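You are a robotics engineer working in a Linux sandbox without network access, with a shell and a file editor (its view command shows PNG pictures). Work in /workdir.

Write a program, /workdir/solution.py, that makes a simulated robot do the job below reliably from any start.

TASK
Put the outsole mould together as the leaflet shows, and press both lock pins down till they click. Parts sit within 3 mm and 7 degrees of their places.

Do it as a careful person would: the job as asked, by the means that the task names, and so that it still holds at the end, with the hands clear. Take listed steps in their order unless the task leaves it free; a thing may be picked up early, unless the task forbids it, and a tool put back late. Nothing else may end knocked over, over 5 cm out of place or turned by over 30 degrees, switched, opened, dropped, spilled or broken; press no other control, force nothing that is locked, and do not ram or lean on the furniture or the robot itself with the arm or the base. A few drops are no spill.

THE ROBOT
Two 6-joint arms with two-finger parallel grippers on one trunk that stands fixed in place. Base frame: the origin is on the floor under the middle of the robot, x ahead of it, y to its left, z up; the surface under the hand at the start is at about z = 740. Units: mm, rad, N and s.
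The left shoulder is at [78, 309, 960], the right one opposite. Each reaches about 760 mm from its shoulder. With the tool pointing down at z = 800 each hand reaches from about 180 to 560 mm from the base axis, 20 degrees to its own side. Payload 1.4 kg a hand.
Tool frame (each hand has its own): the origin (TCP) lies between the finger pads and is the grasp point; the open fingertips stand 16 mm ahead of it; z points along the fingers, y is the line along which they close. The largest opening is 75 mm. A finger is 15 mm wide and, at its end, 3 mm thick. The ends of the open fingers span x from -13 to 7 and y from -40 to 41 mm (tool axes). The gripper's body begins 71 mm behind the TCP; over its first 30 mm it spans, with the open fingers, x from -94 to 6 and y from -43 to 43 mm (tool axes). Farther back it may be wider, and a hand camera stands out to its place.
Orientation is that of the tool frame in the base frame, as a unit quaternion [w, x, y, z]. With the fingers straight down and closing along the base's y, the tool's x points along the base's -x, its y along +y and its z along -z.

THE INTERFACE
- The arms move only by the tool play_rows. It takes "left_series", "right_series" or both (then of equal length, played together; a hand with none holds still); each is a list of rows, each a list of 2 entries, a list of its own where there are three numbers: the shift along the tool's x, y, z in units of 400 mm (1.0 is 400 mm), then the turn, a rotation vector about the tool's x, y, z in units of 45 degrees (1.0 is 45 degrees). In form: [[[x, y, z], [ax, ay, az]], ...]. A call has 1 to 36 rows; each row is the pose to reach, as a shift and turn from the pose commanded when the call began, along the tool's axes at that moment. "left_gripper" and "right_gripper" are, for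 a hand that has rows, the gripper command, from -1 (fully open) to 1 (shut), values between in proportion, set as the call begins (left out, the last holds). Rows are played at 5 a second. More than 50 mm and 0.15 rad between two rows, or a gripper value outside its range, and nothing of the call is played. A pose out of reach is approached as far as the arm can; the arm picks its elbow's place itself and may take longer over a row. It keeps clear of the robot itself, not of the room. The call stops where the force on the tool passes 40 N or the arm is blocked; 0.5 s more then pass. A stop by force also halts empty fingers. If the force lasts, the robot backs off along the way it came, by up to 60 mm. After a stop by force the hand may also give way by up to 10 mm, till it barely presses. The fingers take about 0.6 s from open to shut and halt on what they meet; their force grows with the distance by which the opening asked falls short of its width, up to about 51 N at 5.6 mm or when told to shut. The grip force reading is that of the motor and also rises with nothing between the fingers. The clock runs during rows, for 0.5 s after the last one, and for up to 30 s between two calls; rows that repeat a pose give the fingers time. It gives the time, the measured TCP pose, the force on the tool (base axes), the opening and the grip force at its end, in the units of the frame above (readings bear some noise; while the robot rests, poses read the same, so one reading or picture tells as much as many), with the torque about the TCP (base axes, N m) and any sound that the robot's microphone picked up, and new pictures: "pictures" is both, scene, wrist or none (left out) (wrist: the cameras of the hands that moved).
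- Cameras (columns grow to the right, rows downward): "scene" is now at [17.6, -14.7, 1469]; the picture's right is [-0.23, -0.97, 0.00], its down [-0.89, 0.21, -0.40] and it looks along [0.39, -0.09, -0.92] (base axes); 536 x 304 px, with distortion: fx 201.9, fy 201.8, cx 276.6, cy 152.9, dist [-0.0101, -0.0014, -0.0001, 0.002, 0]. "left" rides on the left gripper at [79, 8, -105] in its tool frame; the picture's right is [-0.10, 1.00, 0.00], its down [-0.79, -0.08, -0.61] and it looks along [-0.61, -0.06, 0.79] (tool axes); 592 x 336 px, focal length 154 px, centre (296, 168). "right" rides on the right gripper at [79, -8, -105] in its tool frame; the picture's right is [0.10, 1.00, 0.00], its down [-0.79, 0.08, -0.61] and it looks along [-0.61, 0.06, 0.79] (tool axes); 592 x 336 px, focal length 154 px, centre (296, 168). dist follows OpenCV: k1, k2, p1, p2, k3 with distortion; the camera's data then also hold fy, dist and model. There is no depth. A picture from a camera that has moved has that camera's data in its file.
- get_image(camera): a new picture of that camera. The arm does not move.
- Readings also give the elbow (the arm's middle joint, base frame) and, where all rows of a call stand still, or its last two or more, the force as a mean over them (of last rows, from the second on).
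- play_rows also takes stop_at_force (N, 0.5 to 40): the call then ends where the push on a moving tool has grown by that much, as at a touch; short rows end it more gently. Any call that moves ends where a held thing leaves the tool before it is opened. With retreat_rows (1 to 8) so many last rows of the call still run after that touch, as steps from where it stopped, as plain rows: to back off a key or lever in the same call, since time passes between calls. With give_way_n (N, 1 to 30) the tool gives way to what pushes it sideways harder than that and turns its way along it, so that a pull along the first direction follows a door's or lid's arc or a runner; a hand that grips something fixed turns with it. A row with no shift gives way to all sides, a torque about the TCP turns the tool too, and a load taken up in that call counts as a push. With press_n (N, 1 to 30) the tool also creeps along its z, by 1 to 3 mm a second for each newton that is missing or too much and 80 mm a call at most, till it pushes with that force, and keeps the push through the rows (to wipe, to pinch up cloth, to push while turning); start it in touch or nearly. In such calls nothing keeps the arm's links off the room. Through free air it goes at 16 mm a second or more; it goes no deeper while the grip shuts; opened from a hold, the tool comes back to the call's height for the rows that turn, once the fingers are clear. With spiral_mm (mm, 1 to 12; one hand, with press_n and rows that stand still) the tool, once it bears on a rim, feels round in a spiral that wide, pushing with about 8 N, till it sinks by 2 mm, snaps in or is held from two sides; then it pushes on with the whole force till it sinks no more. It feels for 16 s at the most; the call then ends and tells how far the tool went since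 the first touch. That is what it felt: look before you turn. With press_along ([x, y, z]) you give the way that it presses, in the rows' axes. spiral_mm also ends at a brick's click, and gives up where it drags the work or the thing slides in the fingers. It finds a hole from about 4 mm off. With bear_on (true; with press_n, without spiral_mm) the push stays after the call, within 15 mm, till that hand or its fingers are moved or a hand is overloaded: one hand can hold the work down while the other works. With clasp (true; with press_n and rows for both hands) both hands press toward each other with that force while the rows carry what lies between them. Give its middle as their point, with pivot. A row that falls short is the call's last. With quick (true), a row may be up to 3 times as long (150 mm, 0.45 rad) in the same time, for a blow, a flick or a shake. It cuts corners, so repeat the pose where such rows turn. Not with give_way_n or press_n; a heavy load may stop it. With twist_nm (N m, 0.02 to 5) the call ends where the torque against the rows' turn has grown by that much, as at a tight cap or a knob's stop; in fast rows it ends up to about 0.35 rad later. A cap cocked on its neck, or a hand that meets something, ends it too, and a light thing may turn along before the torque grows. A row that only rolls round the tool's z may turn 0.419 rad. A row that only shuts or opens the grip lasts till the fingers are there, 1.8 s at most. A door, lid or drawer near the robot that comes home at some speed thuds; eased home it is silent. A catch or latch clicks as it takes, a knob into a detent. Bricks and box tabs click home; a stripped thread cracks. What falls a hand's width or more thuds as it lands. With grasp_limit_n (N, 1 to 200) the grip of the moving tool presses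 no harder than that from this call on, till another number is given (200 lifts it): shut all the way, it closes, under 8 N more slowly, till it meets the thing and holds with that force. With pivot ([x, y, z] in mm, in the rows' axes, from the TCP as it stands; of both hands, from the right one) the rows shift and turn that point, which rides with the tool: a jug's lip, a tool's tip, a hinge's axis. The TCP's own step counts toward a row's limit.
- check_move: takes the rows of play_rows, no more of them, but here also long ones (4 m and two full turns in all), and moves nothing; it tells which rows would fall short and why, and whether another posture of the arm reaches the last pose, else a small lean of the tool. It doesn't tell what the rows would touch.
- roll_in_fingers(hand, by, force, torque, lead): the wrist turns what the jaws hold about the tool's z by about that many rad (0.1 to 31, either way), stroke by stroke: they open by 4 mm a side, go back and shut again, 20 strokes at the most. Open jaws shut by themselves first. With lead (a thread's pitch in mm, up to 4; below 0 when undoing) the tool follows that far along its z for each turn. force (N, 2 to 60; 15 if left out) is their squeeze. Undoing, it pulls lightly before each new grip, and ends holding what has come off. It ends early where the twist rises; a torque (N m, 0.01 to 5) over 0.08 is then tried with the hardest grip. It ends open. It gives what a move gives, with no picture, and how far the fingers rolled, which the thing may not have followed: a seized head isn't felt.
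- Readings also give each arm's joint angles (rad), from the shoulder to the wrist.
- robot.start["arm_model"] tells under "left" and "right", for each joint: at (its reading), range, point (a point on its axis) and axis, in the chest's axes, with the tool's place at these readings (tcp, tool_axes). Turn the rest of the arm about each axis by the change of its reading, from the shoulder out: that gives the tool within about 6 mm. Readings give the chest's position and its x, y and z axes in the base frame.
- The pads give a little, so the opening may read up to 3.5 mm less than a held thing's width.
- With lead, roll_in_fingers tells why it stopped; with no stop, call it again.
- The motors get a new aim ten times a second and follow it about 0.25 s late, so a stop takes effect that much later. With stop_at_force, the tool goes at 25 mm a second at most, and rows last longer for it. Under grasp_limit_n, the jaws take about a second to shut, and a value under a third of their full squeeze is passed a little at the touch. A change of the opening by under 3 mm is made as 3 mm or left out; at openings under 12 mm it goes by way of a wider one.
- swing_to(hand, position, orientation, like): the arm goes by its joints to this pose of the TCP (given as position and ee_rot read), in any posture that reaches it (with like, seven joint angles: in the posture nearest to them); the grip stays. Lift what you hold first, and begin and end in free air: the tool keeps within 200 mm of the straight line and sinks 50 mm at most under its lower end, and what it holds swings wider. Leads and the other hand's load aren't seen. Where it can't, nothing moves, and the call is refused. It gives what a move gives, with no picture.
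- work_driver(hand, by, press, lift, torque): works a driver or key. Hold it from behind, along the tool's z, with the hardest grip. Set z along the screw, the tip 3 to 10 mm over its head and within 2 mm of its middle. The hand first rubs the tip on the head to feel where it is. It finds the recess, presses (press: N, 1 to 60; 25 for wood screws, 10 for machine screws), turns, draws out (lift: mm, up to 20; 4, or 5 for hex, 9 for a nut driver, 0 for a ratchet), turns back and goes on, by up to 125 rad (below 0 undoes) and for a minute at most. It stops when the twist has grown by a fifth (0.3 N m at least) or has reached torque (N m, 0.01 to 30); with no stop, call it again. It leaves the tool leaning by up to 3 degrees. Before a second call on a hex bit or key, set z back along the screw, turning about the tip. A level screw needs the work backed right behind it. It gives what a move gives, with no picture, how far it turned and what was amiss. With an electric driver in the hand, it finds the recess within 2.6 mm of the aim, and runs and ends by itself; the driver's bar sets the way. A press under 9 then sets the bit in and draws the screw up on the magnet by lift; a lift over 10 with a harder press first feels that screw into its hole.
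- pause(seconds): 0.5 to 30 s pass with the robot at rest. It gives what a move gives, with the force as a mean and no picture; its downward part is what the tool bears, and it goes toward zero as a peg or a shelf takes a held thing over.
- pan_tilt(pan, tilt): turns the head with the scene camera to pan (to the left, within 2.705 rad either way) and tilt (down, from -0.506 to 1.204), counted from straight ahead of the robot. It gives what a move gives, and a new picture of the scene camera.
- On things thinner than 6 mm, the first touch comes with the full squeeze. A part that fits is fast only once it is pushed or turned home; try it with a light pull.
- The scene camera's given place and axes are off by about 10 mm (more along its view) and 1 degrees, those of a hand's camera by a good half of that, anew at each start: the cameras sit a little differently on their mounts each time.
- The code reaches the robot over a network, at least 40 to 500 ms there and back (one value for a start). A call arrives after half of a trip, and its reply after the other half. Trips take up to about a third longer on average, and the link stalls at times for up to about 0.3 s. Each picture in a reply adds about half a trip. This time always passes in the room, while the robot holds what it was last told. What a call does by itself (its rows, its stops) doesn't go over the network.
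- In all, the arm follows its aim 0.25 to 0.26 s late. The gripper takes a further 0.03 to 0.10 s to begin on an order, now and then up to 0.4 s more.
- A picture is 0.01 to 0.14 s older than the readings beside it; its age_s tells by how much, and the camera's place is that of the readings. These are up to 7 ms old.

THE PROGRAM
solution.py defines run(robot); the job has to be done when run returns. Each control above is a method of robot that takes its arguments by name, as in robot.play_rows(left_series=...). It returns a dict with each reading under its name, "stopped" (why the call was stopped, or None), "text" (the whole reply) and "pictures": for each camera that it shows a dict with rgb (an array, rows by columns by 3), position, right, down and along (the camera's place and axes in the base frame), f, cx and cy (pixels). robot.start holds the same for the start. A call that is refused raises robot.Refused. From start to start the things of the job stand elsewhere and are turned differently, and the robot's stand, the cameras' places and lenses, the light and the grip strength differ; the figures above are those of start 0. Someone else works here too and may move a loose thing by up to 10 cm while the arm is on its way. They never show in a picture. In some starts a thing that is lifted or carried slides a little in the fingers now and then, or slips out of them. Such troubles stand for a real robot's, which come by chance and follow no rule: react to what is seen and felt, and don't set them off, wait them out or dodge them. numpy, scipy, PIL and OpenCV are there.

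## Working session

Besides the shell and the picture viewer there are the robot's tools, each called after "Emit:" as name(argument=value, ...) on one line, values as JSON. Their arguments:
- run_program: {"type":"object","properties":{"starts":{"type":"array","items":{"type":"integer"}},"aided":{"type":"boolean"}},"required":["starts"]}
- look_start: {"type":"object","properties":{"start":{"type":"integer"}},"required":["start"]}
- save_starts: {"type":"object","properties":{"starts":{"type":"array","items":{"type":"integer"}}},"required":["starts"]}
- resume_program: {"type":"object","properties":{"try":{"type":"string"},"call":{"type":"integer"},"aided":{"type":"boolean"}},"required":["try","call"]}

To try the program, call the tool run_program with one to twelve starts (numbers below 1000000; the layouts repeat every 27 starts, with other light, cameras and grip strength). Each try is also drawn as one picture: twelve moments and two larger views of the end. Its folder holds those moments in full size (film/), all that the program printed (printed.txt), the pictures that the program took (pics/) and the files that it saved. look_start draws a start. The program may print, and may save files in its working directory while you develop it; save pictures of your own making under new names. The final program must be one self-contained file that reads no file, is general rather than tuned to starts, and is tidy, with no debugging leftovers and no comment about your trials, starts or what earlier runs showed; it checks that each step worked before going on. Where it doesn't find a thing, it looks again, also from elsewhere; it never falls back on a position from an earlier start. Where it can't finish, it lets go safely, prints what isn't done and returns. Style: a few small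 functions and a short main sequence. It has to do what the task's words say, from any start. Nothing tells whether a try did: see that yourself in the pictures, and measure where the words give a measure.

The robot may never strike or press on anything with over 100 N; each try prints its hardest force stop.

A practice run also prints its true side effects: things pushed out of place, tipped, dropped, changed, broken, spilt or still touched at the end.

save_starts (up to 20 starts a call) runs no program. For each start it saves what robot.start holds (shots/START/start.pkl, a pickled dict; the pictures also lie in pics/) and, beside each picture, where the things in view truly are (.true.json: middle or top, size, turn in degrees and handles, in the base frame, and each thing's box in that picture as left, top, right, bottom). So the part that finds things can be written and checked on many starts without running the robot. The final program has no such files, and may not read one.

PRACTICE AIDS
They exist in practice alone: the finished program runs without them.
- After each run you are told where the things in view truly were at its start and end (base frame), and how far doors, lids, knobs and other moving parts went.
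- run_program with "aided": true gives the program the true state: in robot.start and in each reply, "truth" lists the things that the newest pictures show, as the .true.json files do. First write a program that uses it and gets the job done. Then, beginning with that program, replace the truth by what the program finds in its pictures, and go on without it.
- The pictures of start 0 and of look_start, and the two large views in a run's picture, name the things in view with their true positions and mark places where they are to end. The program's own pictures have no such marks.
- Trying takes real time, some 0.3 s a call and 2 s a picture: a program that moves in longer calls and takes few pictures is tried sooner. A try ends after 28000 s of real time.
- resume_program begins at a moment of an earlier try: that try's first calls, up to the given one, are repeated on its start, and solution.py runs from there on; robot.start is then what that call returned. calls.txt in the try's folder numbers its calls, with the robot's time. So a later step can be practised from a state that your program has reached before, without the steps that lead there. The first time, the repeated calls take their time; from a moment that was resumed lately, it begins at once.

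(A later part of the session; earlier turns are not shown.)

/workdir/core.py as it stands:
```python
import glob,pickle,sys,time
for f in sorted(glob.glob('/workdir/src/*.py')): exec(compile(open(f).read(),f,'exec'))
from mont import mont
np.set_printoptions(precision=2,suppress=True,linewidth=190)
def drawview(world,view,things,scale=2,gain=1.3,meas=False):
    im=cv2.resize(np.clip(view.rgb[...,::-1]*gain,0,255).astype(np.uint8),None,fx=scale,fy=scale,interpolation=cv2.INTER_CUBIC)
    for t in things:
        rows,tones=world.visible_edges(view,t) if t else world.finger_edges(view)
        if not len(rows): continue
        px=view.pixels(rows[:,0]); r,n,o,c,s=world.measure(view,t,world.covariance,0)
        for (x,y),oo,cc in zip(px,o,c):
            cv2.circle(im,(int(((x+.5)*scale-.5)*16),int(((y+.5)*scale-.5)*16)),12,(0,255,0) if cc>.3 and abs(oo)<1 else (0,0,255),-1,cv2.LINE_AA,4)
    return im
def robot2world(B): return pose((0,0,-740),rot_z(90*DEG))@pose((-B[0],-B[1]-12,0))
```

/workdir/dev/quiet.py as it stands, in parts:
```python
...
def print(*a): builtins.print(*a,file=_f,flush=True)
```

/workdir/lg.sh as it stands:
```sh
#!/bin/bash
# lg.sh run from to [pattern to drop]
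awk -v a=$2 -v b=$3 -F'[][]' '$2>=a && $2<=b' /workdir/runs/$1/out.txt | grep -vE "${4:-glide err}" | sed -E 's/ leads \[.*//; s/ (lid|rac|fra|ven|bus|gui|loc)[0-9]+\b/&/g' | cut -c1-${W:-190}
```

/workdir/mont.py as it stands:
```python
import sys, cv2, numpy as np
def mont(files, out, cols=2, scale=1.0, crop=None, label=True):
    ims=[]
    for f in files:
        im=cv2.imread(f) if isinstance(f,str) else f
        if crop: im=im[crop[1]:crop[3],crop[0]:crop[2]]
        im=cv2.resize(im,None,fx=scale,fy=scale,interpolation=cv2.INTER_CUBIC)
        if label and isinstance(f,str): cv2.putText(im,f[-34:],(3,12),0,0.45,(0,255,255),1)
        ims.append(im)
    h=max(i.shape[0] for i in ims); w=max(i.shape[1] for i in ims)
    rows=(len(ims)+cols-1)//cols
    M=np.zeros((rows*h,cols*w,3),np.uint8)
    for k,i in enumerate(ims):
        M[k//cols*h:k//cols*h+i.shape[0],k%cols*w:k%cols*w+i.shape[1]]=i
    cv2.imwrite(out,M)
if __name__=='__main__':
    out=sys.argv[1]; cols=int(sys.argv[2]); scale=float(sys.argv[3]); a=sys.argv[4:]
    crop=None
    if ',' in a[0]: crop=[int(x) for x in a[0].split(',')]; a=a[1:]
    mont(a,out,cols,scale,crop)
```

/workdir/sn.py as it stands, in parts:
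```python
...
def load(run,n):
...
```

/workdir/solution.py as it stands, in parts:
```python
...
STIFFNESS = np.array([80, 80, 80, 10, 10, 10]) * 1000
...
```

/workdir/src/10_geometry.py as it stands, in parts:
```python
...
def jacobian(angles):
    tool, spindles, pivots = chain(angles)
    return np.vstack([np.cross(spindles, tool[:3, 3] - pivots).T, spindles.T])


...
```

```bash
cd /workdir; W=200 ./lg.sh 055_start0 39 400 'glide err|recognise' | sed -E 's/inn \[[^]]*\] //; s/q3 [-0-9.]+ //'
```

```text
[39] look r [-134. -169. 55.] bas100 rac80 ven75 ven79 bus77 gui84 fil44 fra78 lid89 | lid [-140.3 -167.4 26. ] up [-0. 0.2] yaw 30.6 err [-0.5 -0.6 0. ]
[39] == feel lid [0. 1.] -12 0 goal [0. -0. 50.]
[41] look r [5. -19. 125.] bas78 rac79 gui72 gui81 sta47 arc71 hee65 bal56 toe62 fil70 fra68 lid86 | lid [0.2 -8.9 96.9] up [-0.1 -11.7] yaw 0.1 err [-0.1 0.8 0.5]
[42] == watch [(array([-125., -29., 172.]), 37, 259, 80, 60)]
[45] look l [-125. -30. 171.] bas90 fra46 lid79 | lid [2.8 -13.5 79.1] up [-0.6 -10.5] yaw 0.2 err [0.3 0.5 -0.2]
[46] look r [7. -24. 107.] bas63 rac72 gui78 sta37 arc56 hee48 fil62 fra76 lid81 | lid [2. -13.9 79. ] up [-0.5 -10.5] yaw 0.3 err [-0.4 0.1 0.7]
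[50] look r [5. -19. 99.] bas62 rac76 sta30 arc40 hee2 fil44 fra77 lid82 | lid [0.1 -8.8 71.2] up [0. -11.8] yaw 0.1 err [-0.1 -0.1 -0.2]
[51]  urge lag [1.3 -2.3 -7.4] [-0.9 -0.8 0.3] F [1.1 -4.7 -1.6] lid [1.7 0.1 59.5] up [-0.7 -11. ] yaw 0.3 err [0.2 -0.1 0.2] 
[52]  urge lag [1. -3.2 -12.2] [-0.8 -0.3 0. ] F [-2.1 3. -0.6] lid [1.2 -3.6 50.8] up [-0.3 0.8] yaw 0.0 err [-0.2 -1.6 -1.2] 
[53]  urge lag [1. -2. 0.8] [-0.6 -0. 0. ] F [0.3 -2.1 4. ] lid [1. -2.4 48.7] up [-0. 0.6] yaw 0.0 err [0.7 -0.4 -1.3] 
[55] look l [-124. -31. 170.] bas89 gui65 fra5 lid71 | lid [0.9 -1.1 50.5] up [0.2 -1.5] yaw -0.2 err [0.6 0.2 0.4]
[56] look r [5. -4. 79.] bas69 rac74 gui49 gui68 fra9 lid69 | lid [0.1 0.6 50.1] up [0.1 -0.9] yaw 0.0 err [-0.1 2.1 0.1]
[56] == sunk True [0.1 0.6 0.1] true err [-0.1 2.1 0.1] yaw 0 tilt 1
[59]  creep 3 [-0.2 0.3 0. ] [2.6 -6.8 -2.8] 
[60] look l [-124. -31. 168.] bas90 gui81 fra9 lid69 | lid [-0.1 -0.5 53.1] up [-0. 1.6] yaw 0.2 err [-0.4 1.6 0.1]
[61] look r [6. -4. 82.] bas70 rac76 gui45 gui79 fra2 lid68 | lid [0.8 -0.3 52.5] up [0.1 1.6] yaw 0.2 err [0.6 1.9 -0.5]
[72]  creep 11 [-0.5 0.2 -1.2] [-1.9 2.9 -2.2] 
[73] look l [-124. -32. 168.] bas86 gui46 fra10 lid72 | lid [-0.5 0.3 52.2] up [0. -1.3] yaw 0.0 err [0.2 0.7 0.2]
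[74] look r [5. -5. 81.] bas71 rac74 gui43 gui73 fra2 lid75 | lid [-0.2 -0.1 52.2] up [-0.1 -0.8] yaw -0.1 err [0.5 0.4 0.2]
[74] == steered lid [-0.2 -0.1 52.2] up [-0.1 -0.8] yaw -0.1 err [0.5 0.4 0.2] 
[78] == lowered 4 [0.6 -1.7 -0.2] [3.1 -6.1 -2.6] lid [0.6 -1.7 49.8] up [-0. 0.3] yaw 0.1 err [0.3 0.1 -1.2] 
[80]  grip 45.8 moved [-0.3 -0.1 -0. ] w 45.8 T [5.2 -5.4 79.3]
[83] look l [-123. -32. 167.] bas90 gui75 fra13 lid77 | 
[84] look r [6. -7. 108.] bas79 rac80 gui86 gui67 fra3 lid70 | 
[87] look r [17. -17. 138.] bas81 rac80 gui50 gui75 fra6 lid65 | 
[87] == seated True lid [0.1 -1. 49.4] yaw -0.1 up [0.4 -0.5] true err [-0.1 0.6 -0.6] yaw 0 tilt 0
[87] ===== done lid [0. -0. 50.] yaw 0.0 up [0. -0.] true err [-0.3 1.8 0. ] yaw 0 tilt 0
[87] ===== 10 bush t 1968.3
[87] == plan bush [-326.2 -105.2 27.3] yaw 90.0 up [-0.1 0.1] true err [-1.5 -1.2 1.3] yaw 0 tilt 0 | l c6.0 w24 p35/35 y75/45 o36 tilt-0.00 -> bush [-36. -0. 51.] 0.0s
[90] look l [-330. -113. 93.] bas87 rac89 ven100 ven100 bus89 fra5 lid75 | 
[94] look l [-328. -113. 76.] bas83 rac83 ven100 ven100 bus82 fra10 lid71 | 
[96] look l [-328. -113. 60.] bas82 rac77 ven89 ven97 bus76 fra8 lid73 | 
[99]  grip 0 moved [0.1 0.8 0.7] w 22.5 T [-328.3 -112. 60.5]
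[100] look l [-328. -113. 60.] bas83 rac79 ven100 ven96 bus58 fra5 lid75 | bush [-326.1 -105.4 27.5] up [0.5 0.3] yaw 74.4 err [-1.3 -1.3 1.5]
[102] look l [-328. -113. 89.] bas87 rac87 ven100 ven100 bus70 fra7 lid78 | bush [-326.3 -105.8 57. ] up [0.7 0.2] yaw 74.2 err [-1.4 -1.8 1. ]
[102] == thread
[104] == watch [(array([55., -86., 155.]), 45, 248, 89, 60)]
[105] look r [56. -86. 155.] bas88 rac65 bus92 gui44 fra4 lid76 | bush [-36.1 -1.5 81.6] up [-0.4 -0.9] yaw 45.0 err [-0.5 0.3 1.6]
[106] look l [-42. -8. 113.] bas92 bus66 gui56 gui82 loc89 loc88 fra9 lid71 | bush [-36. -2.6 80.5] up [-0.1 -0.9] yaw 44.7 err [-0.3 -0.8 0.5]
[117]  creep 11 [-0.1 0.8 -1. ] [4.2 7.3 -1.8] G(-94,0,40)t1 
[118] look r [56. -87. 154.] bas89 rac71 bus86 gui42 fra5 lid77 | bush [-35.8 0.2 60.9] up [-0.8 -0.5] yaw 45.2 err [-0.2 0. 0.9]
[119] look l [-42. -6. 93.] bas93 bus75 gui50 gui82 loc80 loc87 fra4 lid73 | bush [-35.8 -0.4 60.3] up [-0.5 0.1] yaw 45.3 err [-0.2 -0.4 0.3]
[127]  creep 8 [-0.3 -0.2 0.2] [-0.5 1.2 -1.4] G(-94,0,40)t1 
[128] look r [56. -88. 153.] bas89 rac68 bus84 gui29 fra3 lid76 | bush [-35.6 -0.6 62.5] up [-1.1 -1.2] yaw 44.9 err [0.8 -0.9 0.5]
[129] look l [-42. -6. 96.] bas93 bus70 gui67 gui85 loc82 loc87 fra4 lid73 | bush [-35.7 0.1 63.3] up [-0.8 -1. ] yaw 44.9 err [0.8 -0.1 1.3]
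[140]  creep 11 [-2.6 -3.9 -2.2] [-1.8 -1.6 -1.4] G(-94,0,40)t1 
[141] look r [56. -88. 152.] bas86 rac65 bus82 gui50 fra4 lid75 | bush [-39. -5.5 59.7] up [1.3 1.8] yaw 45.1 err [0. -0.1 0.7]
[142] look l [-45. -11. 93.] bas93 bus67 gui50 gui80 loc77 loc91 fra4 lid70 | bush [-39.3 -6.4 59.7] up [1.9 2.4] yaw 45.0 err [-0.2 -0.9 0.7]
[153]  creep 11 [0.2 -0.1 2.6] [-3.7 -5.2 -1.3] G(-94,0,40)t1 
[154] look r [55. -88. 152.] bas90 rac68 bus79 gui38 fra3 lid75 | bush [-35.1 -0.6 65.1] up [-1.5 -1.5] yaw 44.6 err [-0.7 0.1 0.1]
[155] look l [-42. -7. 99.] bas92 bus65 gui50 gui84 loc83 loc87 fra5 lid71 | bush [-34.3 -0.5 66. ] up [-1.1 -0.9] yaw 44.6 err [0.1 0.3 1. ]
[158]  creep 3 [-0. 0.4 -0.2] [-0.6 -0.5 -0.4] G(-94,0,40)t1 
[159] look r [55. -88. 152.] bas87 rac68 bus91 gui68 fra4 lid75 | bush [-36.8 -1.7 61.2] up [1.7 1.6] yaw 45.1 err [1.3 -0.3 2.1]
[160] look l [-44. -7. 93.] bas95 bus68 gui56 gui88 loc78 loc87 fra4 lid72 | bush [-37.9 -2. 60. ] up [1.8 1.7] yaw 45.2 err [0.2 -0.6 1. ]
[160] == slid [1.1 -0. -0.2] [-0.1 2.1 -0. ] bush [-37.9 -2. 60. ] up [1.8 1.7] yaw 45.3 err [0.2 -0.6 1. ]
[160] == steered bush [-37.9 -2. 60. ] up [1.8 1.7] yaw 45.3 err [0.2 -0.6 1. ] G(-94,0,40)t1 
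[161] == lowered 1 [-1.5 -0.5 -0.6] [6.9 8.8 -0.3] bush [-37.5 -1.8 50.4] up [1.1 1.1] yaw 45.2 err [-0.5 -0.5 0.4] G(-94,-1,40)t1 
[162] == caught bush [-37.8 -2.2 49.3] up [1.2 1.1] yaw 45.2 err [-0.8 -0.9 -0.7] G(-94,-1,40)t1 
[163]  grip 30.5 moved [0. 0. 0.] w 30.4 T [-43.9 -7.7 82.5]
[166] look r [55. -89. 151.] bas88 rac68 bus92 gui36 fra3 lid74 | 
[167] look l [-43. -8. 113.] bas94 bus92 gui73 gui93 loc86 loc88 fra9 lid69 | 
[170] look r [-37. 14. 122.] bas83 rac81 bus98 gui42 gui75 loc72 fra0 lid66 | 
[170] == seated True bush [-36.7 -1.5 51.2] yaw 45.2 up [0.1 0.7] true err [0. -0.4 1.2] yaw -30 tilt 0
[170] ===== done bush [-36.5 -1.3 50.7] yaw -0.0 up [0.1 -0.5] true err [0.3 -0.4 0.7] yaw -30 tilt 0
[170] ===== 11 vent t 2091.3
[170] == plan vent [-325.9 -145. 27.2] yaw 90.0 up [-0.2 -0. ] | r c8.1 w13 p45/46 y150/105 o25 tilt-0.00 -> vent [58. -1. 51.] 0.0s
[172] look r [-320. -152. 89.] rac82 ven100 ven100 | 
[176] look r [-318. -150. 70.] rac78 ven96 ven87 loc75 | 
[178] look r [-319. -149. 53.] rac67 ven100 ven86 loc50 | 
[181]  grip 0 moved [-0.4 0. 0.3] w 11.5 T [-319.5 -148.9 53.7]
[182] look r [-319. -149. 53.] rac70 ven97 ven100 loc99 | vent [-325.5 -145. 26.7] up [-0.3 -0.1] yaw 150.0 err [-0.9 -1. 0.7]
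[184] look r [-319. -149. 79.] rac80 ven100 ven93 loc56 | vent [-325.7 -145.2 52.6] up [-0.7 0.1] yaw 150.0 err [-1.2 -1.1 0.6]
[184] == thread
[186] == watch [(array([-63., -35., 155.]), 37, 257, 88, 60)]
[187] look l [-64. -35. 155.] bas92 ven84 bus89 gui74 fra3 lid63 | vent [57.3 -1.8 79.4] up [0.2 -0.9] yaw 104.8 err [-1. 0.1 0.4]
[188] look r [61. -10. 106.] bas77 rac77 ven85 bus100 gui83 gui88 fra1 lid72 | vent [58.7 -2.4 79.2] up [-0.1 0. ] yaw 104.7 err [0.4 -0.4 0.2]
[199]  creep 11 [0.2 -1.2 -0.9] [-0.5 -1.7 -1.2] V(57,-3,70)t1y-135 G(94,-1,40)t3 
[200] look l [-63. -36. 153.] bas90 ven87 bus94 gui67 fra4 lid61 | vent [58. -2.3 60.9] up [-0.1 -0.6] yaw 105.2 err [0.7 -0.4 -0.1]
[201] look r [60. -10. 87.] bas70 rac72 ven85 bus89 gui69 gui94 fra7 lid72 | vent [57.8 -2.5 60.9] up [-0.2 0. ] yaw 105.2 err [0.5 -0.4 -0.1]
[212]  creep 11 [0.5 -0.5 -0.5] [0.8 -2. -1.5] V(58,-2,72)t2y-135 G(94,-1,40)t3 
[213] look l [-62. -36. 153.] bas94 ven97 bus91 gui74 fra1 lid62 | vent [58.4 -1.4 61.5] up [0.3 -1.5] yaw 104.9 err [0.1 0.4 -0.5]
[214] look r [61. -10. 88.] bas70 rac63 ven79 bus89 gui72 gui100 fra10 lid70 | vent [58.8 -1.5 62.1] up [-0. -0.6] yaw 104.9 err [0.5 0.4 0.1]
[225]  creep 11 [0.2 0.4 0.2] [0.7 1.3 1.1] V(58,-0,73)t2y-135 G(94,-1,40)t3 
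[226] look l [-62. -37. 152.] bas95 ven100 bus89 gui69 fra3 lid63 | vent [58.1 -0.3 62.2] up [0.3 -1.9] yaw 104.9 err [-0.1 -0.6 -0.8]
[227] look r [61. -8. 89.] bas72 rac66 ven80 bus82 gui65 gui100 fra4 lid69 | vent [58.1 -0.1 62.8] up [0.1 -0.8] yaw 104.8 err [-0.2 -0.2 -0.2]
[238]  creep 11 [0.1 0.1 -0.2] [0.4 -1.8 -0.2] V(57,-2,71)t2y-135 G(94,-1,40)t3 
[239] look l [-62. -38. 150.] bas91 ven87 bus88 gui61 fra3 lid63 | vent [58.2 -1.3 61.8] up [-0. -0.3] yaw 104.9 err [0.9 0.7 0.8]
[240] look r [60. -10. 88.] bas70 rac74 ven76 bus77 gui66 gui94 fra8 lid70 | vent [57.7 -2. 61.4] up [-0.1 0. ] yaw 105.1 err [0.4 0. 0.4]
[251]  creep 11 [-0.3 1.3 1.8] [0.4 -0.7 -0.3] V(57,-0,74)t3y-135 G(94,-1,40)t3 
[252] look l [-62. -38. 150.] bas90 ven88 bus95 gui61 fra3 lid65 | vent [57.6 0.6 63.8] up [0.4 -1.9] yaw 104.8 err [0.4 0.3 -1.2]
[253] look r [60. -8. 91.] bas73 rac63 ven77 bus84 gui76 gui94 fra4 lid72 | vent [57.6 1. 64.4] up [0.1 -1.3] yaw 104.8 err [0.3 0.8 -0.6]
[253] == steered vent [57.6 1. 64.4] up [0.1 -1.3] yaw 104.8 err [0.3 0.8 -0.6] V(57,-0,75)t3y-135 G(94,-1,40)t3 
[264] == lowered 11 [-0.1 0.5 -0.6] [-0.1 0.3 2.5] vent [58. -0.6 50.4] up [0. -0.6] yaw 105.0 err [0.7 0.4 0.4] V(57,-1,60)t2y-135 G(94,-1,40)t3 
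[265] == caught vent [58. -0.5 50.4] up [-0. -0.6] yaw 104.9 err [0.7 0.4 0.4] V(57,-1,60)t2y-135 G(94,-1,40)t3 
[266]  grip 19.5 moved [-0. 0.1 0.4] w 19.5 T [60.5 -8.8 77.2]
[269] look l [-62. -38. 149.] bas89 ven73 bus93 gui92 fra1 lid60 | 
[270] look r [60. -10. 106.] bas77 rac75 ven76 bus100 gui88 gui100 fra4 lid71 | 
[273] look r [41. 4. 115.] bas80 rac65 ven95 bus78 gui44 gui85 fra13 lid52 | 
[273] == seated True vent [57.8 -1.1 50.6] yaw 104.9 up [-0.5 0.2] true err [0.4 -0. 0.6] yaw -45 tilt 0
[273] ===== done vent [58.1 -1. 50.1] yaw -0.0 up [0.2 -0.7] true err [0.9 -0.1 0.1] yaw -45 tilt 0
[273] ===== 12 vent t 2225.9
[273] == plan vent [-325.7 -179.2 27. ] yaw 90.0 up [-0. 0.] true err [-383.1 -178.1 -23. ] yaw -45 tilt 0 | l c5.9 w13 p35/35 y75/29 o25 tilt-0.00 -> vent [-67. -1. 51.] 0.0s
[276] look l [-329. -184. 88.] bas88 rac90 ven100 fra10 lid71 | 
[278] look l [-328. -187. 69.] bas89 rac87 ven98 fra10 lid78 | 
[282] look l [-328. -187. 53.] bas89 rac78 ven92 fra5 lid78 | 
[285]  grip 0 moved [-0.5 -0.2 0. ] w 11.5 T [-328.6 -187.3 52.8]
[286] look l [-329. -187. 53.] bas89 rac85 ven95 fra9 lid80 | vent [-326.3 -178.7 27.3] up [-0. 0.1] yaw 75.0 err [-1.6 -0.6 1.3]
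[288] look l [-328. -186. 84.] bas87 rac92 ven90 fra7 lid73 | vent [-326. -177.6 58.6] up [-0.1 0. ] yaw 75.0 err [-1.3 -0.5 1.6]
[288] == thread
[290] == watch [(array([-4., -106., 157.]), 42, 247, 88, 59)]
[291] look r [-4. -107. 157.] bas91 rac76 ven79 ven91 bus93 gui62 gui100 fra2 lid77 | vent [-66.2 0.8 83.4] up [-0.1 -1.2] yaw 30.3 err [-0.5 1.6 1.4]
[292] look l [-73. -5. 108.] bas93 ven88 ven65 bus89 gui49 loc79 loc81 fra6 lid64 | vent [-65.6 -0.2 82.1] up [-0. -0.9] yaw 30.2 err [0.1 0.7 0.1]
[303]  creep 11 [-0.7 -1.6 -3.3] [1.5 2.6 -0.8] G(-94,-1,40)t1 V(-66,-3,68)t0y-135 
[304] look r [-4. -107. 156.] bas85 rac77 ven90 ven86 bus88 gui77 gui100 fra4 lid77 | vent [-67. -1.7 58.5] up [-1. -1.2] yaw 29.8 err [-1.4 1.1 0.5]
[305] look l [-74. -7. 84.] bas92 ven79 ven74 bus88 gui77 gui72 loc83 loc82 fra0 lid69 | vent [-66.2 -2.1 58.1] up [-0.4 -0.6] yaw 29.8 err [-0.5 0.8 0.1]
[309]  creep 4 [-0.1 -0.1 -0.8] [3.3 5.6 1.5] G(-94,-1,40)t1 V(-67,-1,72)t1y-135 
[310] look r [-4. -108. 155.] bas87 rac74 ven84 ven88 bus91 gui72 gui100 fra3 lid77 | vent [-67.3 -0.8 61.4] up [0.9 -0. ] yaw 30.1 err [0.6 0.3 0.4]
[311] look l [-75. -5. 87.] bas91 ven84 ven81 bus91 gui64 gui57 loc79 loc82 fra3 lid68 | vent [-67.9 -0.7 61.4] up [1.1 0.1] yaw 30.2 err [-0. 1.3 0.4]
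[322]  creep 11 [0.4 -0.1 2.5] [-1.3 -3.9 -0.7] G(-94,-1,40)t1 V(-65,-1,75)t1y-136 
[323] look r [-4. -108. 154.] bas90 rac77 ven90 ven83 bus89 gui81 gui100 fra3 lid76 | vent [-66. -0.3 64.7] up [-1.4 -1.5] yaw 30.0 err [-1.5 0.4 -0.3]
[324] look l [-73. -5. 91.] bas93 ven81 ven74 bus92 gui85 gui62 loc74 loc73 fra9 lid68 | vent [-65.4 -0.3 65. ] up [-1.3 -1.5] yaw 29.9 err [-0.9 0.5 0. ]
[335]  creep 11 [0. -1.6 -0.5] [2.2 2.4 -0.5] G(-94,-1,40)t1 V(-68,-3,71)t2y-136 
[336] look r [-4. -108. 154.] bas89 rac78 ven93 ven86 bus90 gui81 gui100 fra3 lid77 | vent [-67.3 -2.3 61.5] up [1. -0.3] yaw 29.9 err [0.6 0.7 0.5]
[337] look l [-75. -7. 87.] bas92 ven83 ven70 bus98 gui92 gui60 loc75 loc85 fra3 lid67 | vent [-68.1 -2. 61.4] up [1.6 0. ] yaw 30.0 err [-1.1 1. 0.4]
[348]  creep 11 [0.4 1. 2.8] [1.2 1.5 1. ] G(-94,-1,40)t1 V(-66,0,76)t1y-136 
[349] look r [-4. -109. 153.] bas88 rac78 ven64 ven78 bus90 gui94 gui100 fra2 lid72 | vent [-66.3 0.6 65. ] up [-0.8 -1.3] yaw 30.0 err [-0.7 0.4 -1. ]
[350] look l [-74. -4. 91.] bas92 ven83 ven80 bus88 gui74 gui62 loc76 loc80 fra4 lid69 | vent [-66.4 0.9 65.8] up [-0.5 -0.9] yaw 30.2 err [-0.8 0.7 -0.2]
[350] == steered vent [-66.4 0.9 65.8] up [-0.5 -0.9] yaw 30.2 err [-0.8 0.7 -0.2] G(-94,-1,40)t1 V(-66,0,76)t1y-136 
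[363] == lowered 13 [0.4 -0.2 -0.8] [2. 3.9 3.7] vent [-66.5 -0.7 50.2] up [0.1 -0.7] yaw 30.0 err [0.2 1.2 0.2] G(-94,-1,40)t1 V(-67,-2,60)t1y-136 
[364] == caught vent [-66.6 -0.3 51.7] up [0.1 -0.9] yaw 29.9 err [0.1 1.6 0.7] G(-94,-1,40)t1 V(-67,-2,61)t1y-136 
[365]  grip 19.5 moved [0.1 0.2 0.1] w 19.5 T [-74. -5.1 77.4]
[368] look r [-4. -109. 153.] bas92 rac73 ven75 ven81 bus91 gui81 gui100 fra2 lid76 | 
[369] look l [-74. -5. 108.] bas94 ven96 ven63 bus86 gui58 loc83 loc83 fra7 lid60 | 
[372] look l [-64. 16. 115.] bas76 rac90 ven100 ven97 bus91 gui66 gui87 loc87 fra0 lid70 | 
[372] == seated True vent [-66.4 -1.2 50.6] yaw 29.8 up [-0.2 -1.9] true err [0.3 0.5 0.6] yaw -46 tilt 0
[372] ===== done vent [-66.7 -1.5 50.6] yaw -0.0 up [0.1 -0.9] true err [0. 0.3 0.6] yaw -46 tilt 0
```

```bash
cd /workdir; cat > kin.py <<'E'
import pickle,sys,numpy as np
np.set_printoptions(precision=1,suppress=True,linewidth=200,sign=' ',floatmode='fixed')
run,h,a,b=sys.argv[1],sys.argv[2],int(sys.argv[3]),int(sys.argv[4])
K=[k for k in pickle.load(open(f'runs/{run}/kin.pkl','rb')) if k[1][0]==h]
st,L=pickle.load(open(f'runs/{run}/log.pkl','rb'))
for p,k,n in zip(K,K[1:],K[2:]):
    if a<=k[0]<=b: print(k[0],L[k[0]-1][0][:5],f'{k[6]-p[6]:.1f}s','lead',(n[2]-k[3])*1000,'moved',(k[3]-p[3])*1000)
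E
python3 kin.py 055_start0 l 106 162; python3 kin.py 055_start0 l 350 364
```

```text
106 play_ 8.5s lead [  1.0  15.8  -2.7 -13.7  -9.6   4.5] moved [ 0.0  2.0  2.0 -1.0 -2.0  0.0]
107 play_ 3.5s lead [  3.6  13.5 -10.9  -7.8 -11.1  -3.1] moved [  4.0  38.0  -6.0 -28.0  -4.0  -2.0]
108 play_ 1.0s lead [  6.0   7.8  -8.4  -2.8 -13.3  -4.5] moved [ 0.0  7.0 -1.0  0.0 -1.0  0.0]
109 play_ 1.0s lead [  7.3   3.5  -4.0   1.2 -13.7  -8.0] moved [ 1.0  0.0 -2.0  1.0 -2.0  2.0]
110 play_ 0.9s lead [ 5.5 -0.9 -2.1  5.4 -7.6 -3.7] moved [ 4.0  0.0  2.0  0.0 -7.0 -7.0]
111 play_ 1.0s lead [ 3.5 -5.2 -0.5 -4.4 -2.8 -3.8] moved [  2.0   0.0   1.0  14.0   0.0   2.0]
112 play_ 1.0s lead [  2.0  -9.5   2.3 -10.0  -0.0  -1.3] moved [ 0.0  0.0 -1.0 -1.0  2.0 -2.0]
113 play_ 0.9s lead [  0.5 -13.9  -2.1  -4.9   3.6   0.6] moved [  0.0   0.0   7.0 -11.0   0.0   0.0]
114 play_ 1.0s lead [  2.9 -16.2  -4.7  -2.4   6.2   2.5] moved [-4.0 -2.0  0.0  0.0  1.0  0.0]
115 play_ 1.0s lead [  0.3 -19.4  -1.2  -8.8   7.2   2.4] moved [ 2.0  0.0 -6.0  9.0  2.0  2.0]
116 play_ 0.9s lead [ -0.8 -22.6   1.4 -13.0   9.1   2.9] moved [ 0.0  0.0 -1.0  0.0  0.0  0.0]
117 play_ 1.0s lead [ -1.9 -22.8  -1.2  -5.3   9.0   3.5] moved [  0.0  -3.0   5.0 -12.0   2.0   0.0]
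119 play_ 2.1s lead [ -1.9 -22.8  -1.2  -5.3   9.0   3.5] moved [ 0.0  0.0  0.0  0.0  0.0  0.0]
120 play_ 1.7s lead [ -1.9 -15.8 -16.4   4.3   4.6   5.6] moved [-4.0 -2.0 -2.0 15.0  5.0  3.0]
121 play_ 0.9s lead [ -2.2 -13.8  -7.8  -1.4   4.6   9.0] moved [ -1.0  -2.0 -12.0   4.0   0.0   0.0]
122 play_ 1.0s lead [ -3.2 -14.2  -2.0  -8.3   4.6   8.3] moved [ 0.0  2.0  0.0  2.0  0.0  4.0]
123 play_ 1.0s lead [ -2.3 -13.7   3.9 -10.8   4.6   8.7] moved [-2.0  0.0  0.0 -4.0  0.0  0.0]
124 play_ 0.9s lead [ -1.8 -13.2  -0.2  -7.3   4.6   9.2] moved [ 0.0  0.0 10.0 -7.0  0.0  0.0]
125 play_ 1.0s lead [ -1.2 -12.7  -5.6  -3.3   4.7   9.6] moved [ 0.0  0.0  4.0 -2.0  0.0  0.0]
126 play_ 1.0s lead [ -2.7 -12.3 -12.2   1.3   4.7   5.0] moved [ 2.0  0.0  2.0 -1.0  0.0  5.0]
127 play_ 0.9s lead [ -2.6 -11.8  -9.4  -1.4   4.7   1.4] moved [ 0.0  0.0 -9.0  7.0  0.0  0.0]
129 play_ 2.1s lead [ -0.6 -11.8  -9.4  -1.4   4.7   1.4] moved [-2.0  0.0  0.0  0.0  0.0  0.0]
130 play_ 1.8s lead [ -2.4  15.3 -18.6  14.8   2.9  -2.2] moved [ -2.0  19.0 -40.0  38.0   4.0   0.0]
131 play_ 0.9s lead [ -2.1  11.8 -10.6   5.6   3.6  -3.5] moved [  0.0   7.0 -12.0  16.0  -2.0   0.0]
132 play_ 1.0s lead [-3.8  7.6 -6.0 -0.4  3.4 -4.8] moved [ 2.0  2.0  1.0  0.0  0.0  0.0]
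133 play_ 1.0s lead [-3.9  3.9 -0.1 -6.4  3.2 -6.2] moved [ 0.0  0.0 -1.0  0.0  0.0  0.0]
134 play_ 0.9s lead [ -2.0   0.2   5.5 -12.4   2.9  -7.5] moved [-2.0  0.0  0.0  0.0  0.0  0.0]
135 play_ 1.0s lead [-1.7 -5.5  3.1 -2.4  2.7 -3.8] moved [  0.0   2.0   8.0 -16.0   0.0  -5.0]
136 play_ 1.0s lead [-1.4 -8.9 -1.1  7.9  2.5 -1.7] moved [ 0.0 -2.0  4.0 -4.0  0.0  0.0]
137 play_ 0.9s lead [ -1.1 -13.1  -2.4  15.4   2.3   0.4] moved [ 0.0  0.0 -2.0  2.0  0.0  0.0]
138 play_ 1.0s lead [ -2.8 -17.2  -4.4  23.4   2.1   2.5] moved [ 2.0  0.0  0.0  0.0  0.0  0.0]
139 play_ 1.0s lead [ -0.9 -19.4  -6.3  26.4   1.9   1.6] moved [-2.0 -2.0  0.0  5.0  0.0  3.0]
140 play_ 0.9s lead [ -0.6 -17.5  -8.3  10.9   1.7   1.7] moved [ 0.0 -5.0  0.0 20.0  0.0  0.0]
142 play_ 2.1s lead [ -0.6 -15.5  -8.3  10.9   1.7   1.7] moved [ 0.0 -2.0  0.0  0.0  0.0  0.0]
143 play_ 2.2s lead [  1.4 -20.4   4.1 -16.1  -6.9  -4.2] moved [  4.0 -31.0  80.0 -93.0   0.0   0.0]
144 play_ 0.9s lead [  1.9 -21.7  -0.4  -5.6  -7.2  -6.5] moved [  0.0  -2.0   4.0 -14.0  -2.0   0.0]
145 play_ 1.0s lead [  2.5 -18.3  -7.2  -2.8  -8.3  -8.7] moved [ 0.0 -5.0  3.0  5.0  0.0  0.0]
146 play_ 1.0s lead [  2.0 -16.0 -10.4  -2.7  -9.4 -10.9] moved [ 1.0  0.0 -3.0  4.0  0.0  0.0]
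147 play_ 0.9s lead [  2.3 -13.7 -10.4  -1.6 -10.5  -5.1] moved [ 0.0  0.0 -4.0  0.0  0.0 -8.0]
148 play_ 1.0s lead [  2.7 -11.4 -11.6  -0.5 -11.7  -1.4] moved [ 0.0  0.0  0.0  0.0  0.0  0.0]
149 play_ 1.0s lead [  3.0  -9.1 -12.7   2.6  -5.8   2.2] moved [ 0.0  0.0  0.0 -2.0 -7.0  0.0]
150 play_ 0.9s lead [  3.3  -6.8 -13.9   5.2  -2.0   5.8] moved [ 0.0  0.0  0.0  0.0  0.0  0.0]
151 play_ 1.0s lead [  3.7  -4.5 -15.0   5.7  -2.2   8.5] moved [ 0.0  0.0  0.0  2.0  4.0  1.0]
152 play_ 1.0s lead [  4.0  -2.1 -16.2   6.8  -0.7  11.4] moved [ 0.0  0.0  0.0  0.0  0.0  0.0]
153 play_ 0.9s lead [  2.3   0.2 -10.3  -1.1   2.8   1.3] moved [ 2.0  0.0 -7.0  9.0 -2.0 13.0]
155 play_ 2.1s lead [  2.3   0.2 -10.3  -1.1   2.8   1.3] moved [ 0.0  0.0  0.0  0.0  0.0  0.0]
156 play_ 2.0s lead [ -0.2  12.0 -13.9   5.7  -0.2  -4.8] moved [ -3.0  26.0 -42.0  45.0  14.0  -2.0]
157 play_ 0.9s lead [ 1.1  7.6 -7.9  1.2 -2.5 -6.5] moved [-2.0  5.0 -5.0  2.0  0.0  0.0]
158 play_ 1.0s lead [ 0.9  4.2 -1.0 -2.8 -2.7 -3.1] moved [ 0.0  0.0 -2.0  0.0 -2.0 -5.0]
160 play_ 2.0s lead [ 0.9  4.2 -1.0 -2.8 -2.7 -3.1] moved [ 0.0  0.0  0.0  0.0  0.0  0.0]
161 play_ 1.7s lead [ 0.0  0.0  0.0  0.0  0.0  0.0] moved [  2.0  -7.0  56.0 -67.0  -5.0   0.0]
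162 swing 0.9s lead [ 0.0  0.0 -4.0  3.0  0.0  0.0] moved [ 0.0  0.0  4.0 -3.0  0.0  0.0]
350 play_ 2.3s lead [-2.1  3.1 -6.2 -0.2  7.6  6.0] moved [ 0.0  0.0  0.0  0.0  0.0  0.0]
351 play_ 1.5s lead [ -3.4   7.4 -11.5  -0.7  10.0   1.4] moved [-1.0  0.0  0.0 10.0  2.0  9.0]
352 play_ 1.0s lead [ -3.5  12.6 -10.5   0.7  11.3  -0.3] moved [-2.0  0.0 -5.0 -1.0  2.0  0.0]
353 play_ 1.0s lead [ -3.3  19.3 -10.6  13.9   6.5  -0.2] moved [-2.0  0.0 -2.0  5.0  8.0 -2.0]
354 play_ 0.9s lead [ -3.8  15.0 -11.3  11.6   2.1  -0.8] moved [-1.0 11.0  0.0 17.0  2.0  0.0]
355 play_ 1.0s lead [-4.7 15.4 -4.4 -6.6 -2.9 -3.4] moved [ 0.0  3.0  0.0 -7.0  0.0  2.0]
356 play_ 0.9s lead [ -5.6  13.7   3.5 -15.4  -4.8  -3.3] moved [  0.0   4.0   0.0 -14.0  -3.0  -2.0]
357 play_ 1.0s lead [ -4.5  13.9   9.4 -13.1  -8.2  -3.9] moved [ -2.0   0.0   3.0 -17.0   0.0   0.0]
358 play_ 1.0s lead [-4.1 13.4 10.3  1.1 -6.2 -3.7] moved [ 0.0  3.0  6.0 -2.0 -4.0 -1.0]
359 play_ 0.9s lead [-3.7 12.0 15.0 -3.5 -7.4 -3.8] moved [ 0.0  2.0  1.0 -2.0  0.0  0.0]
360 play_ 1.0s lead [-3.3 12.5 12.3 -1.3 -8.5 -3.9] moved [  0.0   0.0   9.0 -10.0   0.0   0.0]
361 play_ 1.0s lead [-3.0 15.1 12.5 -3.3 -9.5 -4.1] moved [ 0.0  0.0  2.0 -3.0  0.0  0.0]
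362 play_ 0.9s lead [-2.7 20.9 11.6 13.4 -7.3 -4.5] moved [ 0.0  0.0  3.0 -7.0 -2.0  0.0]
363 play_ 1.0s lead [ 0.0  0.0  0.0  0.0  0.0  0.0] moved [ 0.0  2.0  0.0  0.0  0.0 -2.0]
364 swing 0.8s lead [ 0.0  4.0  0.0 -1.0 -2.0 -2.0] moved [ 0.0 -4.0  0.0  1.0  2.0  2.0]
```

```bash
cd /workdir; cat > kin2.py <<'E'
from core import *
np.set_printoptions(precision=1,suppress=True,linewidth=200,sign=' ',floatmode='fixed')
run,h,a,b=sys.argv[1],sys.argv[2],int(sys.argv[3]),int(sys.argv[4])
K=[k for k in pickle.load(open(f'runs/{run}/kin.pkl','rb')) if k[1][0]==h]
f=lambda v:' '.join(f'{x:5.1f}' for x in v)
for p,k,n in zip(K,K[1:],K[2:]):
    if a<=k[0]<=b:
        w=k[4]*[1,1,1,1000,1000,1000]; tau=-w@jacobian(k[3])/STIFFNESS*1000
        print(k[0],'lead',f((n[2]-k[3])*1000),'| tau',f(tau),'| moved',f((k[3]-p[3])*1000))
E
python3 kin2.py 055_start0 l 106 141; python3 kin2.py 055_start0 r 189 226; python3 - <<'E'
import pickle
st,L=pickle.load(open('/workdir/runs/055_start0/log.pkl','rb')); print(L[114][2]['text'])
E
```

```text
106 lead   1.0  15.8  -2.7 -13.7  -9.6   4.5 | tau  -2.0   3.4   1.7  -0.8  -4.8   2.2 | moved   0.0   2.0   2.0  -1.0  -2.0   0.0
107 lead   3.6  13.5 -10.9  -7.8 -11.1  -3.1 | tau  -0.2  -0.9  -9.7 -73.6  -1.4  -2.9 | moved   4.0  38.0  -6.0 -28.0  -4.0  -2.0
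108 lead   6.0   7.8  -8.4  -2.8 -13.3  -4.5 | tau  10.9  -2.2  -1.9  -9.8  18.9   4.9 | moved   0.0   7.0  -1.0   0.0  -1.0   0.0
109 lead   7.3   3.5  -4.0   1.2 -13.7  -8.0 | tau   3.0   7.0   5.4  18.8   1.8  -1.6 | moved   1.0   0.0  -2.0   1.0  -2.0   2.0
110 lead   5.5  -0.9  -2.1   5.4  -7.6  -3.7 | tau   6.5   1.9   8.6  59.9   7.0   1.3 | moved   4.0   0.0   2.0   0.0  -7.0  -7.0
111 lead   3.5  -5.2  -0.5  -4.4  -2.8  -3.8 | tau   6.9 -17.4 -20.8 -106.0  15.2   6.5 | moved   2.0   0.0   1.0  14.0   0.0   2.0
112 lead   2.0  -9.5   2.3 -10.0  -0.0  -1.3 | tau  -0.7   5.4  10.7  64.8   0.2  -3.7 | moved   0.0   0.0  -1.0  -1.0   2.0  -2.0
113 lead   0.5 -13.9  -2.1  -4.9   3.6   0.6 | tau  -2.3   8.1  20.5 129.1  -8.3  -0.2 | moved   0.0   0.0   7.0 -11.0   0.0   0.0
114 lead   2.9 -16.2  -4.7  -2.4   6.2   2.5 | tau   5.5  -7.4   9.2  98.1  11.8   4.6 | moved  -4.0  -2.0   0.0   0.0   1.0   0.0
115 lead   0.3 -19.4  -1.2  -8.8   7.2   2.4 | tau  -7.2 -20.9 -19.4 -79.6 -12.1   1.2 | moved   2.0   0.0  -6.0   9.0   2.0   2.0
116 lead  -0.8 -22.6   1.4 -13.0   9.1   2.9 | tau   1.4   4.9  12.0  76.7   3.9   3.6 | moved   0.0   0.0  -1.0   0.0   0.0   0.0
117 lead  -1.9 -22.8  -1.2  -5.3   9.0   3.5 | tau  -8.0  -2.5  18.5 148.9 -20.9  -6.2 | moved   0.0  -3.0   5.0 -12.0   2.0   0.0
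119 lead  -1.9 -22.8  -1.2  -5.3   9.0   3.5 | tau  -7.0  -1.0  16.6 130.1 -16.7  -4.2 | moved   0.0   0.0   0.0   0.0   0.0   0.0
120 lead  -1.9 -15.8 -16.4   4.3   4.6   5.6 | tau  -6.2 -18.3 -21.2 -104.6 -11.2  -0.2 | moved  -4.0  -2.0  -2.0  15.0   5.0   3.0
121 lead  -2.2 -13.8  -7.8  -1.4   4.6   9.0 | tau  -4.7 -17.6 -18.0 -83.2  -6.7   4.1 | moved  -1.0  -2.0 -12.0   4.0   0.0   0.0
122 lead  -3.2 -14.2  -2.0  -8.3   4.6   8.3 | tau  -9.5  -7.3  -1.5  11.5 -23.2  -5.4 | moved   0.0   2.0   0.0   2.0   0.0   4.0
123 lead  -2.3 -13.7   3.9 -10.8   4.6   8.7 | tau  -1.1   5.7  18.6 126.2  -3.0  -2.5 | moved  -2.0   0.0   0.0  -4.0   0.0   0.0
124 lead  -1.8 -13.2  -0.2  -7.3   4.6   9.2 | tau  -5.0   4.6  15.4 101.1 -10.9  -1.4 | moved   0.0   0.0  10.0  -7.0   0.0   0.0
125 lead  -1.2 -12.7  -5.6  -3.3   4.7   9.6 | tau  -5.1   4.1  16.0 109.1 -11.9   1.0 | moved   0.0   0.0   4.0  -2.0   0.0   0.0
126 lead  -2.7 -12.3 -12.2   1.3   4.7   5.0 | tau  -3.5 -10.2  -7.9 -27.8  -8.2   0.8 | moved   2.0   0.0   2.0  -1.0   0.0   5.0
127 lead  -2.6 -11.8  -9.4  -1.4   4.7   1.4 | tau  -8.1  -9.6  -4.6  -5.2 -17.4  -6.7 | moved   0.0   0.0  -9.0   7.0   0.0   0.0
129 lead  -0.6 -11.8  -9.4  -1.4   4.7   1.4 | tau  -4.5  -9.5  -5.5 -10.0  -7.7  -1.3 | moved  -2.0   0.0   0.0   0.0   0.0   0.0
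130 lead  -2.4  15.3 -18.6  14.8   2.9  -2.2 | tau  -2.8 -10.9 -22.0 -137.4  -0.9   0.1 | moved  -2.0  19.0 -40.0  38.0   4.0   0.0
131 lead  -2.1  11.8 -10.6   5.6   3.6  -3.5 | tau  -3.5 -16.1 -22.9 -127.1  -6.7  -3.4 | moved   0.0   7.0 -12.0  16.0  -2.0   0.0
132 lead  -3.8   7.6  -6.0  -0.4   3.4  -4.8 | tau  -0.8 -16.5 -24.5 -139.5   1.3   3.2 | moved   2.0   2.0   1.0   0.0   0.0   0.0
133 lead  -3.9   3.9  -0.1  -6.4   3.2  -6.2 | tau  -2.0  -3.5  -7.5 -47.5  -2.9   2.5 | moved   0.0   0.0  -1.0   0.0   0.0   0.0
134 lead  -2.0   0.2   5.5 -12.4   2.9  -7.5 | tau  -2.1  -4.4  -8.7 -53.1  -3.8   0.8 | moved  -2.0   0.0   0.0   0.0   0.0   0.0
135 lead  -1.7  -5.5   3.1  -2.4   2.7  -3.8 | tau  -3.8   4.4  12.4  82.5 -12.5 -11.1 | moved   0.0   2.0   8.0 -16.0   0.0  -5.0
136 lead  -1.4  -8.9  -1.1   7.9   2.5  -1.7 | tau  -0.7 -10.7  -7.9 -23.1  -0.8   0.3 | moved   0.0  -2.0   4.0  -4.0   0.0   0.0
137 lead  -1.1 -13.1  -2.4  15.4   2.3   0.4 | tau  -0.8 -11.1  -5.0   1.6  -1.7  -1.2 | moved   0.0   0.0  -2.0   2.0   0.0   0.0
138 lead  -2.8 -17.2  -4.4  23.4   2.1   2.5 | tau  -5.2  -6.7  -0.8  20.0 -12.6  -4.0 | moved   2.0   0.0   0.0   0.0   0.0   0.0
139 lead  -0.9 -19.4  -6.3  26.4   1.9   1.6 | tau  -2.7   8.7  26.5 190.0  -8.7  -7.1 | moved  -2.0  -2.0   0.0   5.0   0.0   3.0
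140 lead  -0.6 -17.5  -8.3  10.9   1.7   1.7 | tau  -2.7 -12.3 -12.9 -58.1  -5.0  -5.8 | moved   0.0  -5.0   0.0  20.0   0.0   0.0
189 lead  -4.5   9.6  12.7 -23.0   5.2  -2.9 | tau  -0.6   5.4  -0.6 -13.3  -0.7   1.6 | moved   3.0  42.0  21.0 -63.0   0.0   1.0
190 lead  -2.9   6.8   8.0 -15.3   6.4  -4.3 | tau   2.3   9.5  10.4  35.4   8.0  -1.5 | moved  -2.0   0.0  10.0 -19.0   1.0  -1.0
191 lead  -2.8   4.1   5.4 -11.4   8.0  -6.0 | tau   4.1   3.4  -0.5  -8.7  11.2  -0.2 | moved   0.0   0.0   0.0   0.0   0.0   0.0
192 lead  -2.8   1.3   2.7  -7.4   9.5  -7.7 | tau  -2.5  -1.8  -1.9  -8.9  -3.5  -3.1 | moved   0.0   0.0   0.0   0.0   0.0   0.0
193 lead  -2.7  -1.4   0.1  -3.5  11.0  -7.4 | tau   1.5   0.2  -0.7  -0.3   6.0  -5.4 | moved   0.0   0.0   0.0   0.0   0.0  -2.0
194 lead  -2.6  -4.2  -2.6  -1.6  12.5  -7.6 | tau   5.5  -2.8  -7.6 -30.2  17.4   1.9 | moved   0.0   0.0   0.0   2.0   0.0   0.0
195 lead  -2.6  -4.9  -5.2   2.8  10.0  -7.8 | tau  -2.7  -6.0  -5.4 -19.6  -5.5  -5.7 | moved   0.0  -2.0   0.0  -2.0   4.0   0.0
196 lead  -2.5  -6.2  -7.9   6.7   6.7  -8.0 | tau   8.9  -2.8   0.1   5.1  25.6   4.9 | moved   0.0   0.0   0.0   0.0   2.0   0.0
197 lead  -2.5  -7.5 -10.5  10.6   4.0  -8.2 | tau  -1.7  -6.7  -2.4  -1.8  -3.4  -3.4 | moved   0.0   0.0   0.0   0.0   0.0   0.0
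198 lead  -1.4  -8.8 -11.2  10.5   1.3  -6.4 | tau   0.1  -9.7  -6.7 -19.2   3.7  -4.3 | moved  -1.0   0.0  -2.0   4.0   0.0  -2.0
199 lead  -2.1 -10.1  -5.3  -2.8   0.6  -5.1 | tau  -6.2  -8.9 -10.7 -38.8 -18.6  -6.2 | moved   1.0   0.0  -7.0  14.0  -2.0   0.0
201 lead  -2.1 -10.1  -4.3  -2.8   0.6  -5.1 | tau  -1.1 -10.7 -12.8 -48.4  -2.7  -2.3 | moved   0.0   0.0  -1.0   0.0   0.0   0.0
202 lead  -2.7 -14.9   5.7  -7.7  -3.2   2.5 | tau  -1.9  -2.0   6.9  34.6  -4.6   2.7 | moved  -1.0  -3.0  10.0 -20.0   0.0   2.0
203 lead  -3.2 -13.0   4.3  -4.2  -4.2   4.5 | tau  -0.8  -6.0   6.6  35.6  -6.1   2.9 | moved   0.0  -2.0   0.0   0.0   0.0   0.0
204 lead  -3.7 -11.6   2.8  -0.8  -5.2   6.5 | tau  -3.0 -10.7   0.9  16.5 -10.9  -3.3 | moved   0.0   0.0   0.0   0.0   0.0   0.0
205 lead  -2.2 -10.3   1.4   2.7  -6.2   8.5 | tau  -5.1  -3.6   6.1  33.0 -13.3  -5.5 | moved  -2.0   0.0   0.0   0.0   0.0   0.0
206 lead  -3.1  -8.9  -0.0   4.1  -2.2   0.5 | tau  -0.3   1.1   3.1  13.2  -6.0  -2.1 | moved   2.0   0.0   0.0   2.0  -5.0  10.0
207 lead  -2.4  -7.6  -1.5   5.9   0.4  -4.3 | tau  -2.3   1.9   9.6  45.2  -7.4  -3.2 | moved   0.0   0.0   0.0   0.0   0.0  -1.0
208 lead  -1.8  -6.3  -4.9   7.8   1.9  -3.4 | tau  -4.0   2.0  10.6  48.0 -12.2  -8.1 | moved   0.0   0.0   2.0   0.0   1.0  -6.0
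209 lead  -1.1  -4.9  -6.0   9.6   3.8  -4.0 | tau   2.0  -1.0  -0.2   0.1   5.5  -1.7 | moved   0.0   0.0  -2.0   0.0   0.0   0.0
210 lead  -0.5  -5.6  -7.5   4.4   3.6  -3.6 | tau  -1.0  -6.5 -12.0 -49.3  -0.7  -0.7 | moved   0.0   2.0   0.0   7.0   2.0  -1.0
211 lead  -0.8  -3.7  -9.1  -1.4   4.1  -3.4 | tau  -4.1 -10.2 -14.3 -55.3  -9.6  -4.6 | moved   1.0  -2.0   0.0   2.0   0.0   0.0
212 lead  -0.4  -4.3  -8.6  -2.7   4.5  -3.2 | tau   1.3 -12.9 -16.1 -65.3   2.3  -1.6 | moved   0.0   2.0  -2.0  -4.0   0.0   0.0
214 lead  -0.4  -2.3  -8.6  -2.7   4.5  -3.2 | tau  -0.6  -5.4  -9.9 -44.8   2.2  -5.4 | moved   0.0  -2.0   0.0   0.0   0.0   0.0
215 lead   2.5  11.8  -9.3  -3.5   3.8  -0.1 | tau   0.1  -2.6 -17.7 -86.5   5.1   2.1 | moved   0.0   2.0  -5.0   0.0   5.0   0.0
216 lead   1.1  11.4  -6.9  -3.6   2.2   1.1 | tau   3.0   2.6 -15.2 -78.2   6.9   5.9 | moved   2.0   0.0   0.0   0.0  -1.0   0.0
217 lead   1.3  11.0  -4.5  -3.7   0.4   2.2 | tau   3.4   4.8  -2.9 -22.0   8.8   9.1 | moved   0.0   0.0   0.0   0.0   0.0   0.0
218 lead   1.4  10.6  -2.1  -3.8  -1.5   3.3 | tau   2.2   7.3  -0.2 -10.5   8.0   3.6 | moved   0.0   0.0   0.0   0.0   0.0   0.0
219 lead   1.6  10.2  -1.7  -2.9  -3.3   4.5 | tau   0.1   9.0   6.9  18.9  -0.5  -2.1 | moved   0.0   0.0   2.0  -1.0   0.0   0.0
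220 lead   1.7   8.8   1.2  -2.2  -5.2   0.6 | tau   1.4   1.3  -5.4 -26.1   5.2   8.5 | moved   0.0   1.0  -2.0   0.0   0.0   5.0
221 lead   1.9   7.7   3.6  -1.5  -7.0  -2.0 | tau   2.5   3.9  -0.2  -2.7   6.2  -2.5 | moved   0.0   0.0   0.0   0.0   0.0   0.0
222 lead   2.1   6.6   6.0  -1.8  -1.9  -4.7 | tau   0.7  -2.6  -6.9 -28.0  -3.8  -3.9 | moved   0.0   0.0   0.0   1.0  -7.0   0.0
223 lead   2.2   5.5   6.4  -1.9   0.3  -3.3 | tau   2.0   3.2   5.3  21.3   0.7  -4.6 | moved   0.0   0.0   2.0   0.0   1.0  -4.0
224 lead   2.4   4.4   7.3  -2.0   2.8  -3.0 | tau  -4.2   4.1   4.2  14.6 -13.7  -8.1 | moved   0.0   0.0   0.0   0.0   0.0   0.0
225 lead   0.5   4.3   8.2  -2.1   5.3  -2.6 | tau   6.8   9.1   9.9  41.1  18.3   3.0 | moved   2.0  -1.0   0.0   0.0   0.0   0.0
t: 2021.9
left_position: [536.4, -62.0, 847.3]
left_ee_rot: [0.308, 0.34, 0.879, -0.132]
left_wrist_force: [-1.6, 2.4, -2.5]
left_torque: [-0.1, -0.02, 0.01]
left_width: 22.5
left_grasp_force: 49.9
left_joint angles: [0.63, 0.951, 0.0, 1.066, 0.447, 1.48, -0.077]
left_elbow: [249.9, 161.8, 1113.1]
right_position: [462.1, -143.3, 886.5]
right_ee_rot: [0.443, -0.329, 0.809, 0.204]
right_wrist_force: [-0.4, -0.4, 2.2]
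right_torque: [0.01, 0.07, -0.04]
right_width: 0.0
right_grasp_force: 38.7
right_joint angles: [0.211, 0.22, 0.0, 2.29, -0.295, 1.063, -0.304]
right_elbow: [135.9, -283.8, 1217.8]
left joints allow a turn about the tool's z of: [1.92, -2.094]
chest position: [-0.1, -0.0, 959.9]
chest axes: [[1.0, 0.0, 0.0], [0.0, 1.0, 0.0], [0.0, 0.0, 1.0]]
head pan, tilt: [-0.227, 1.155]
```

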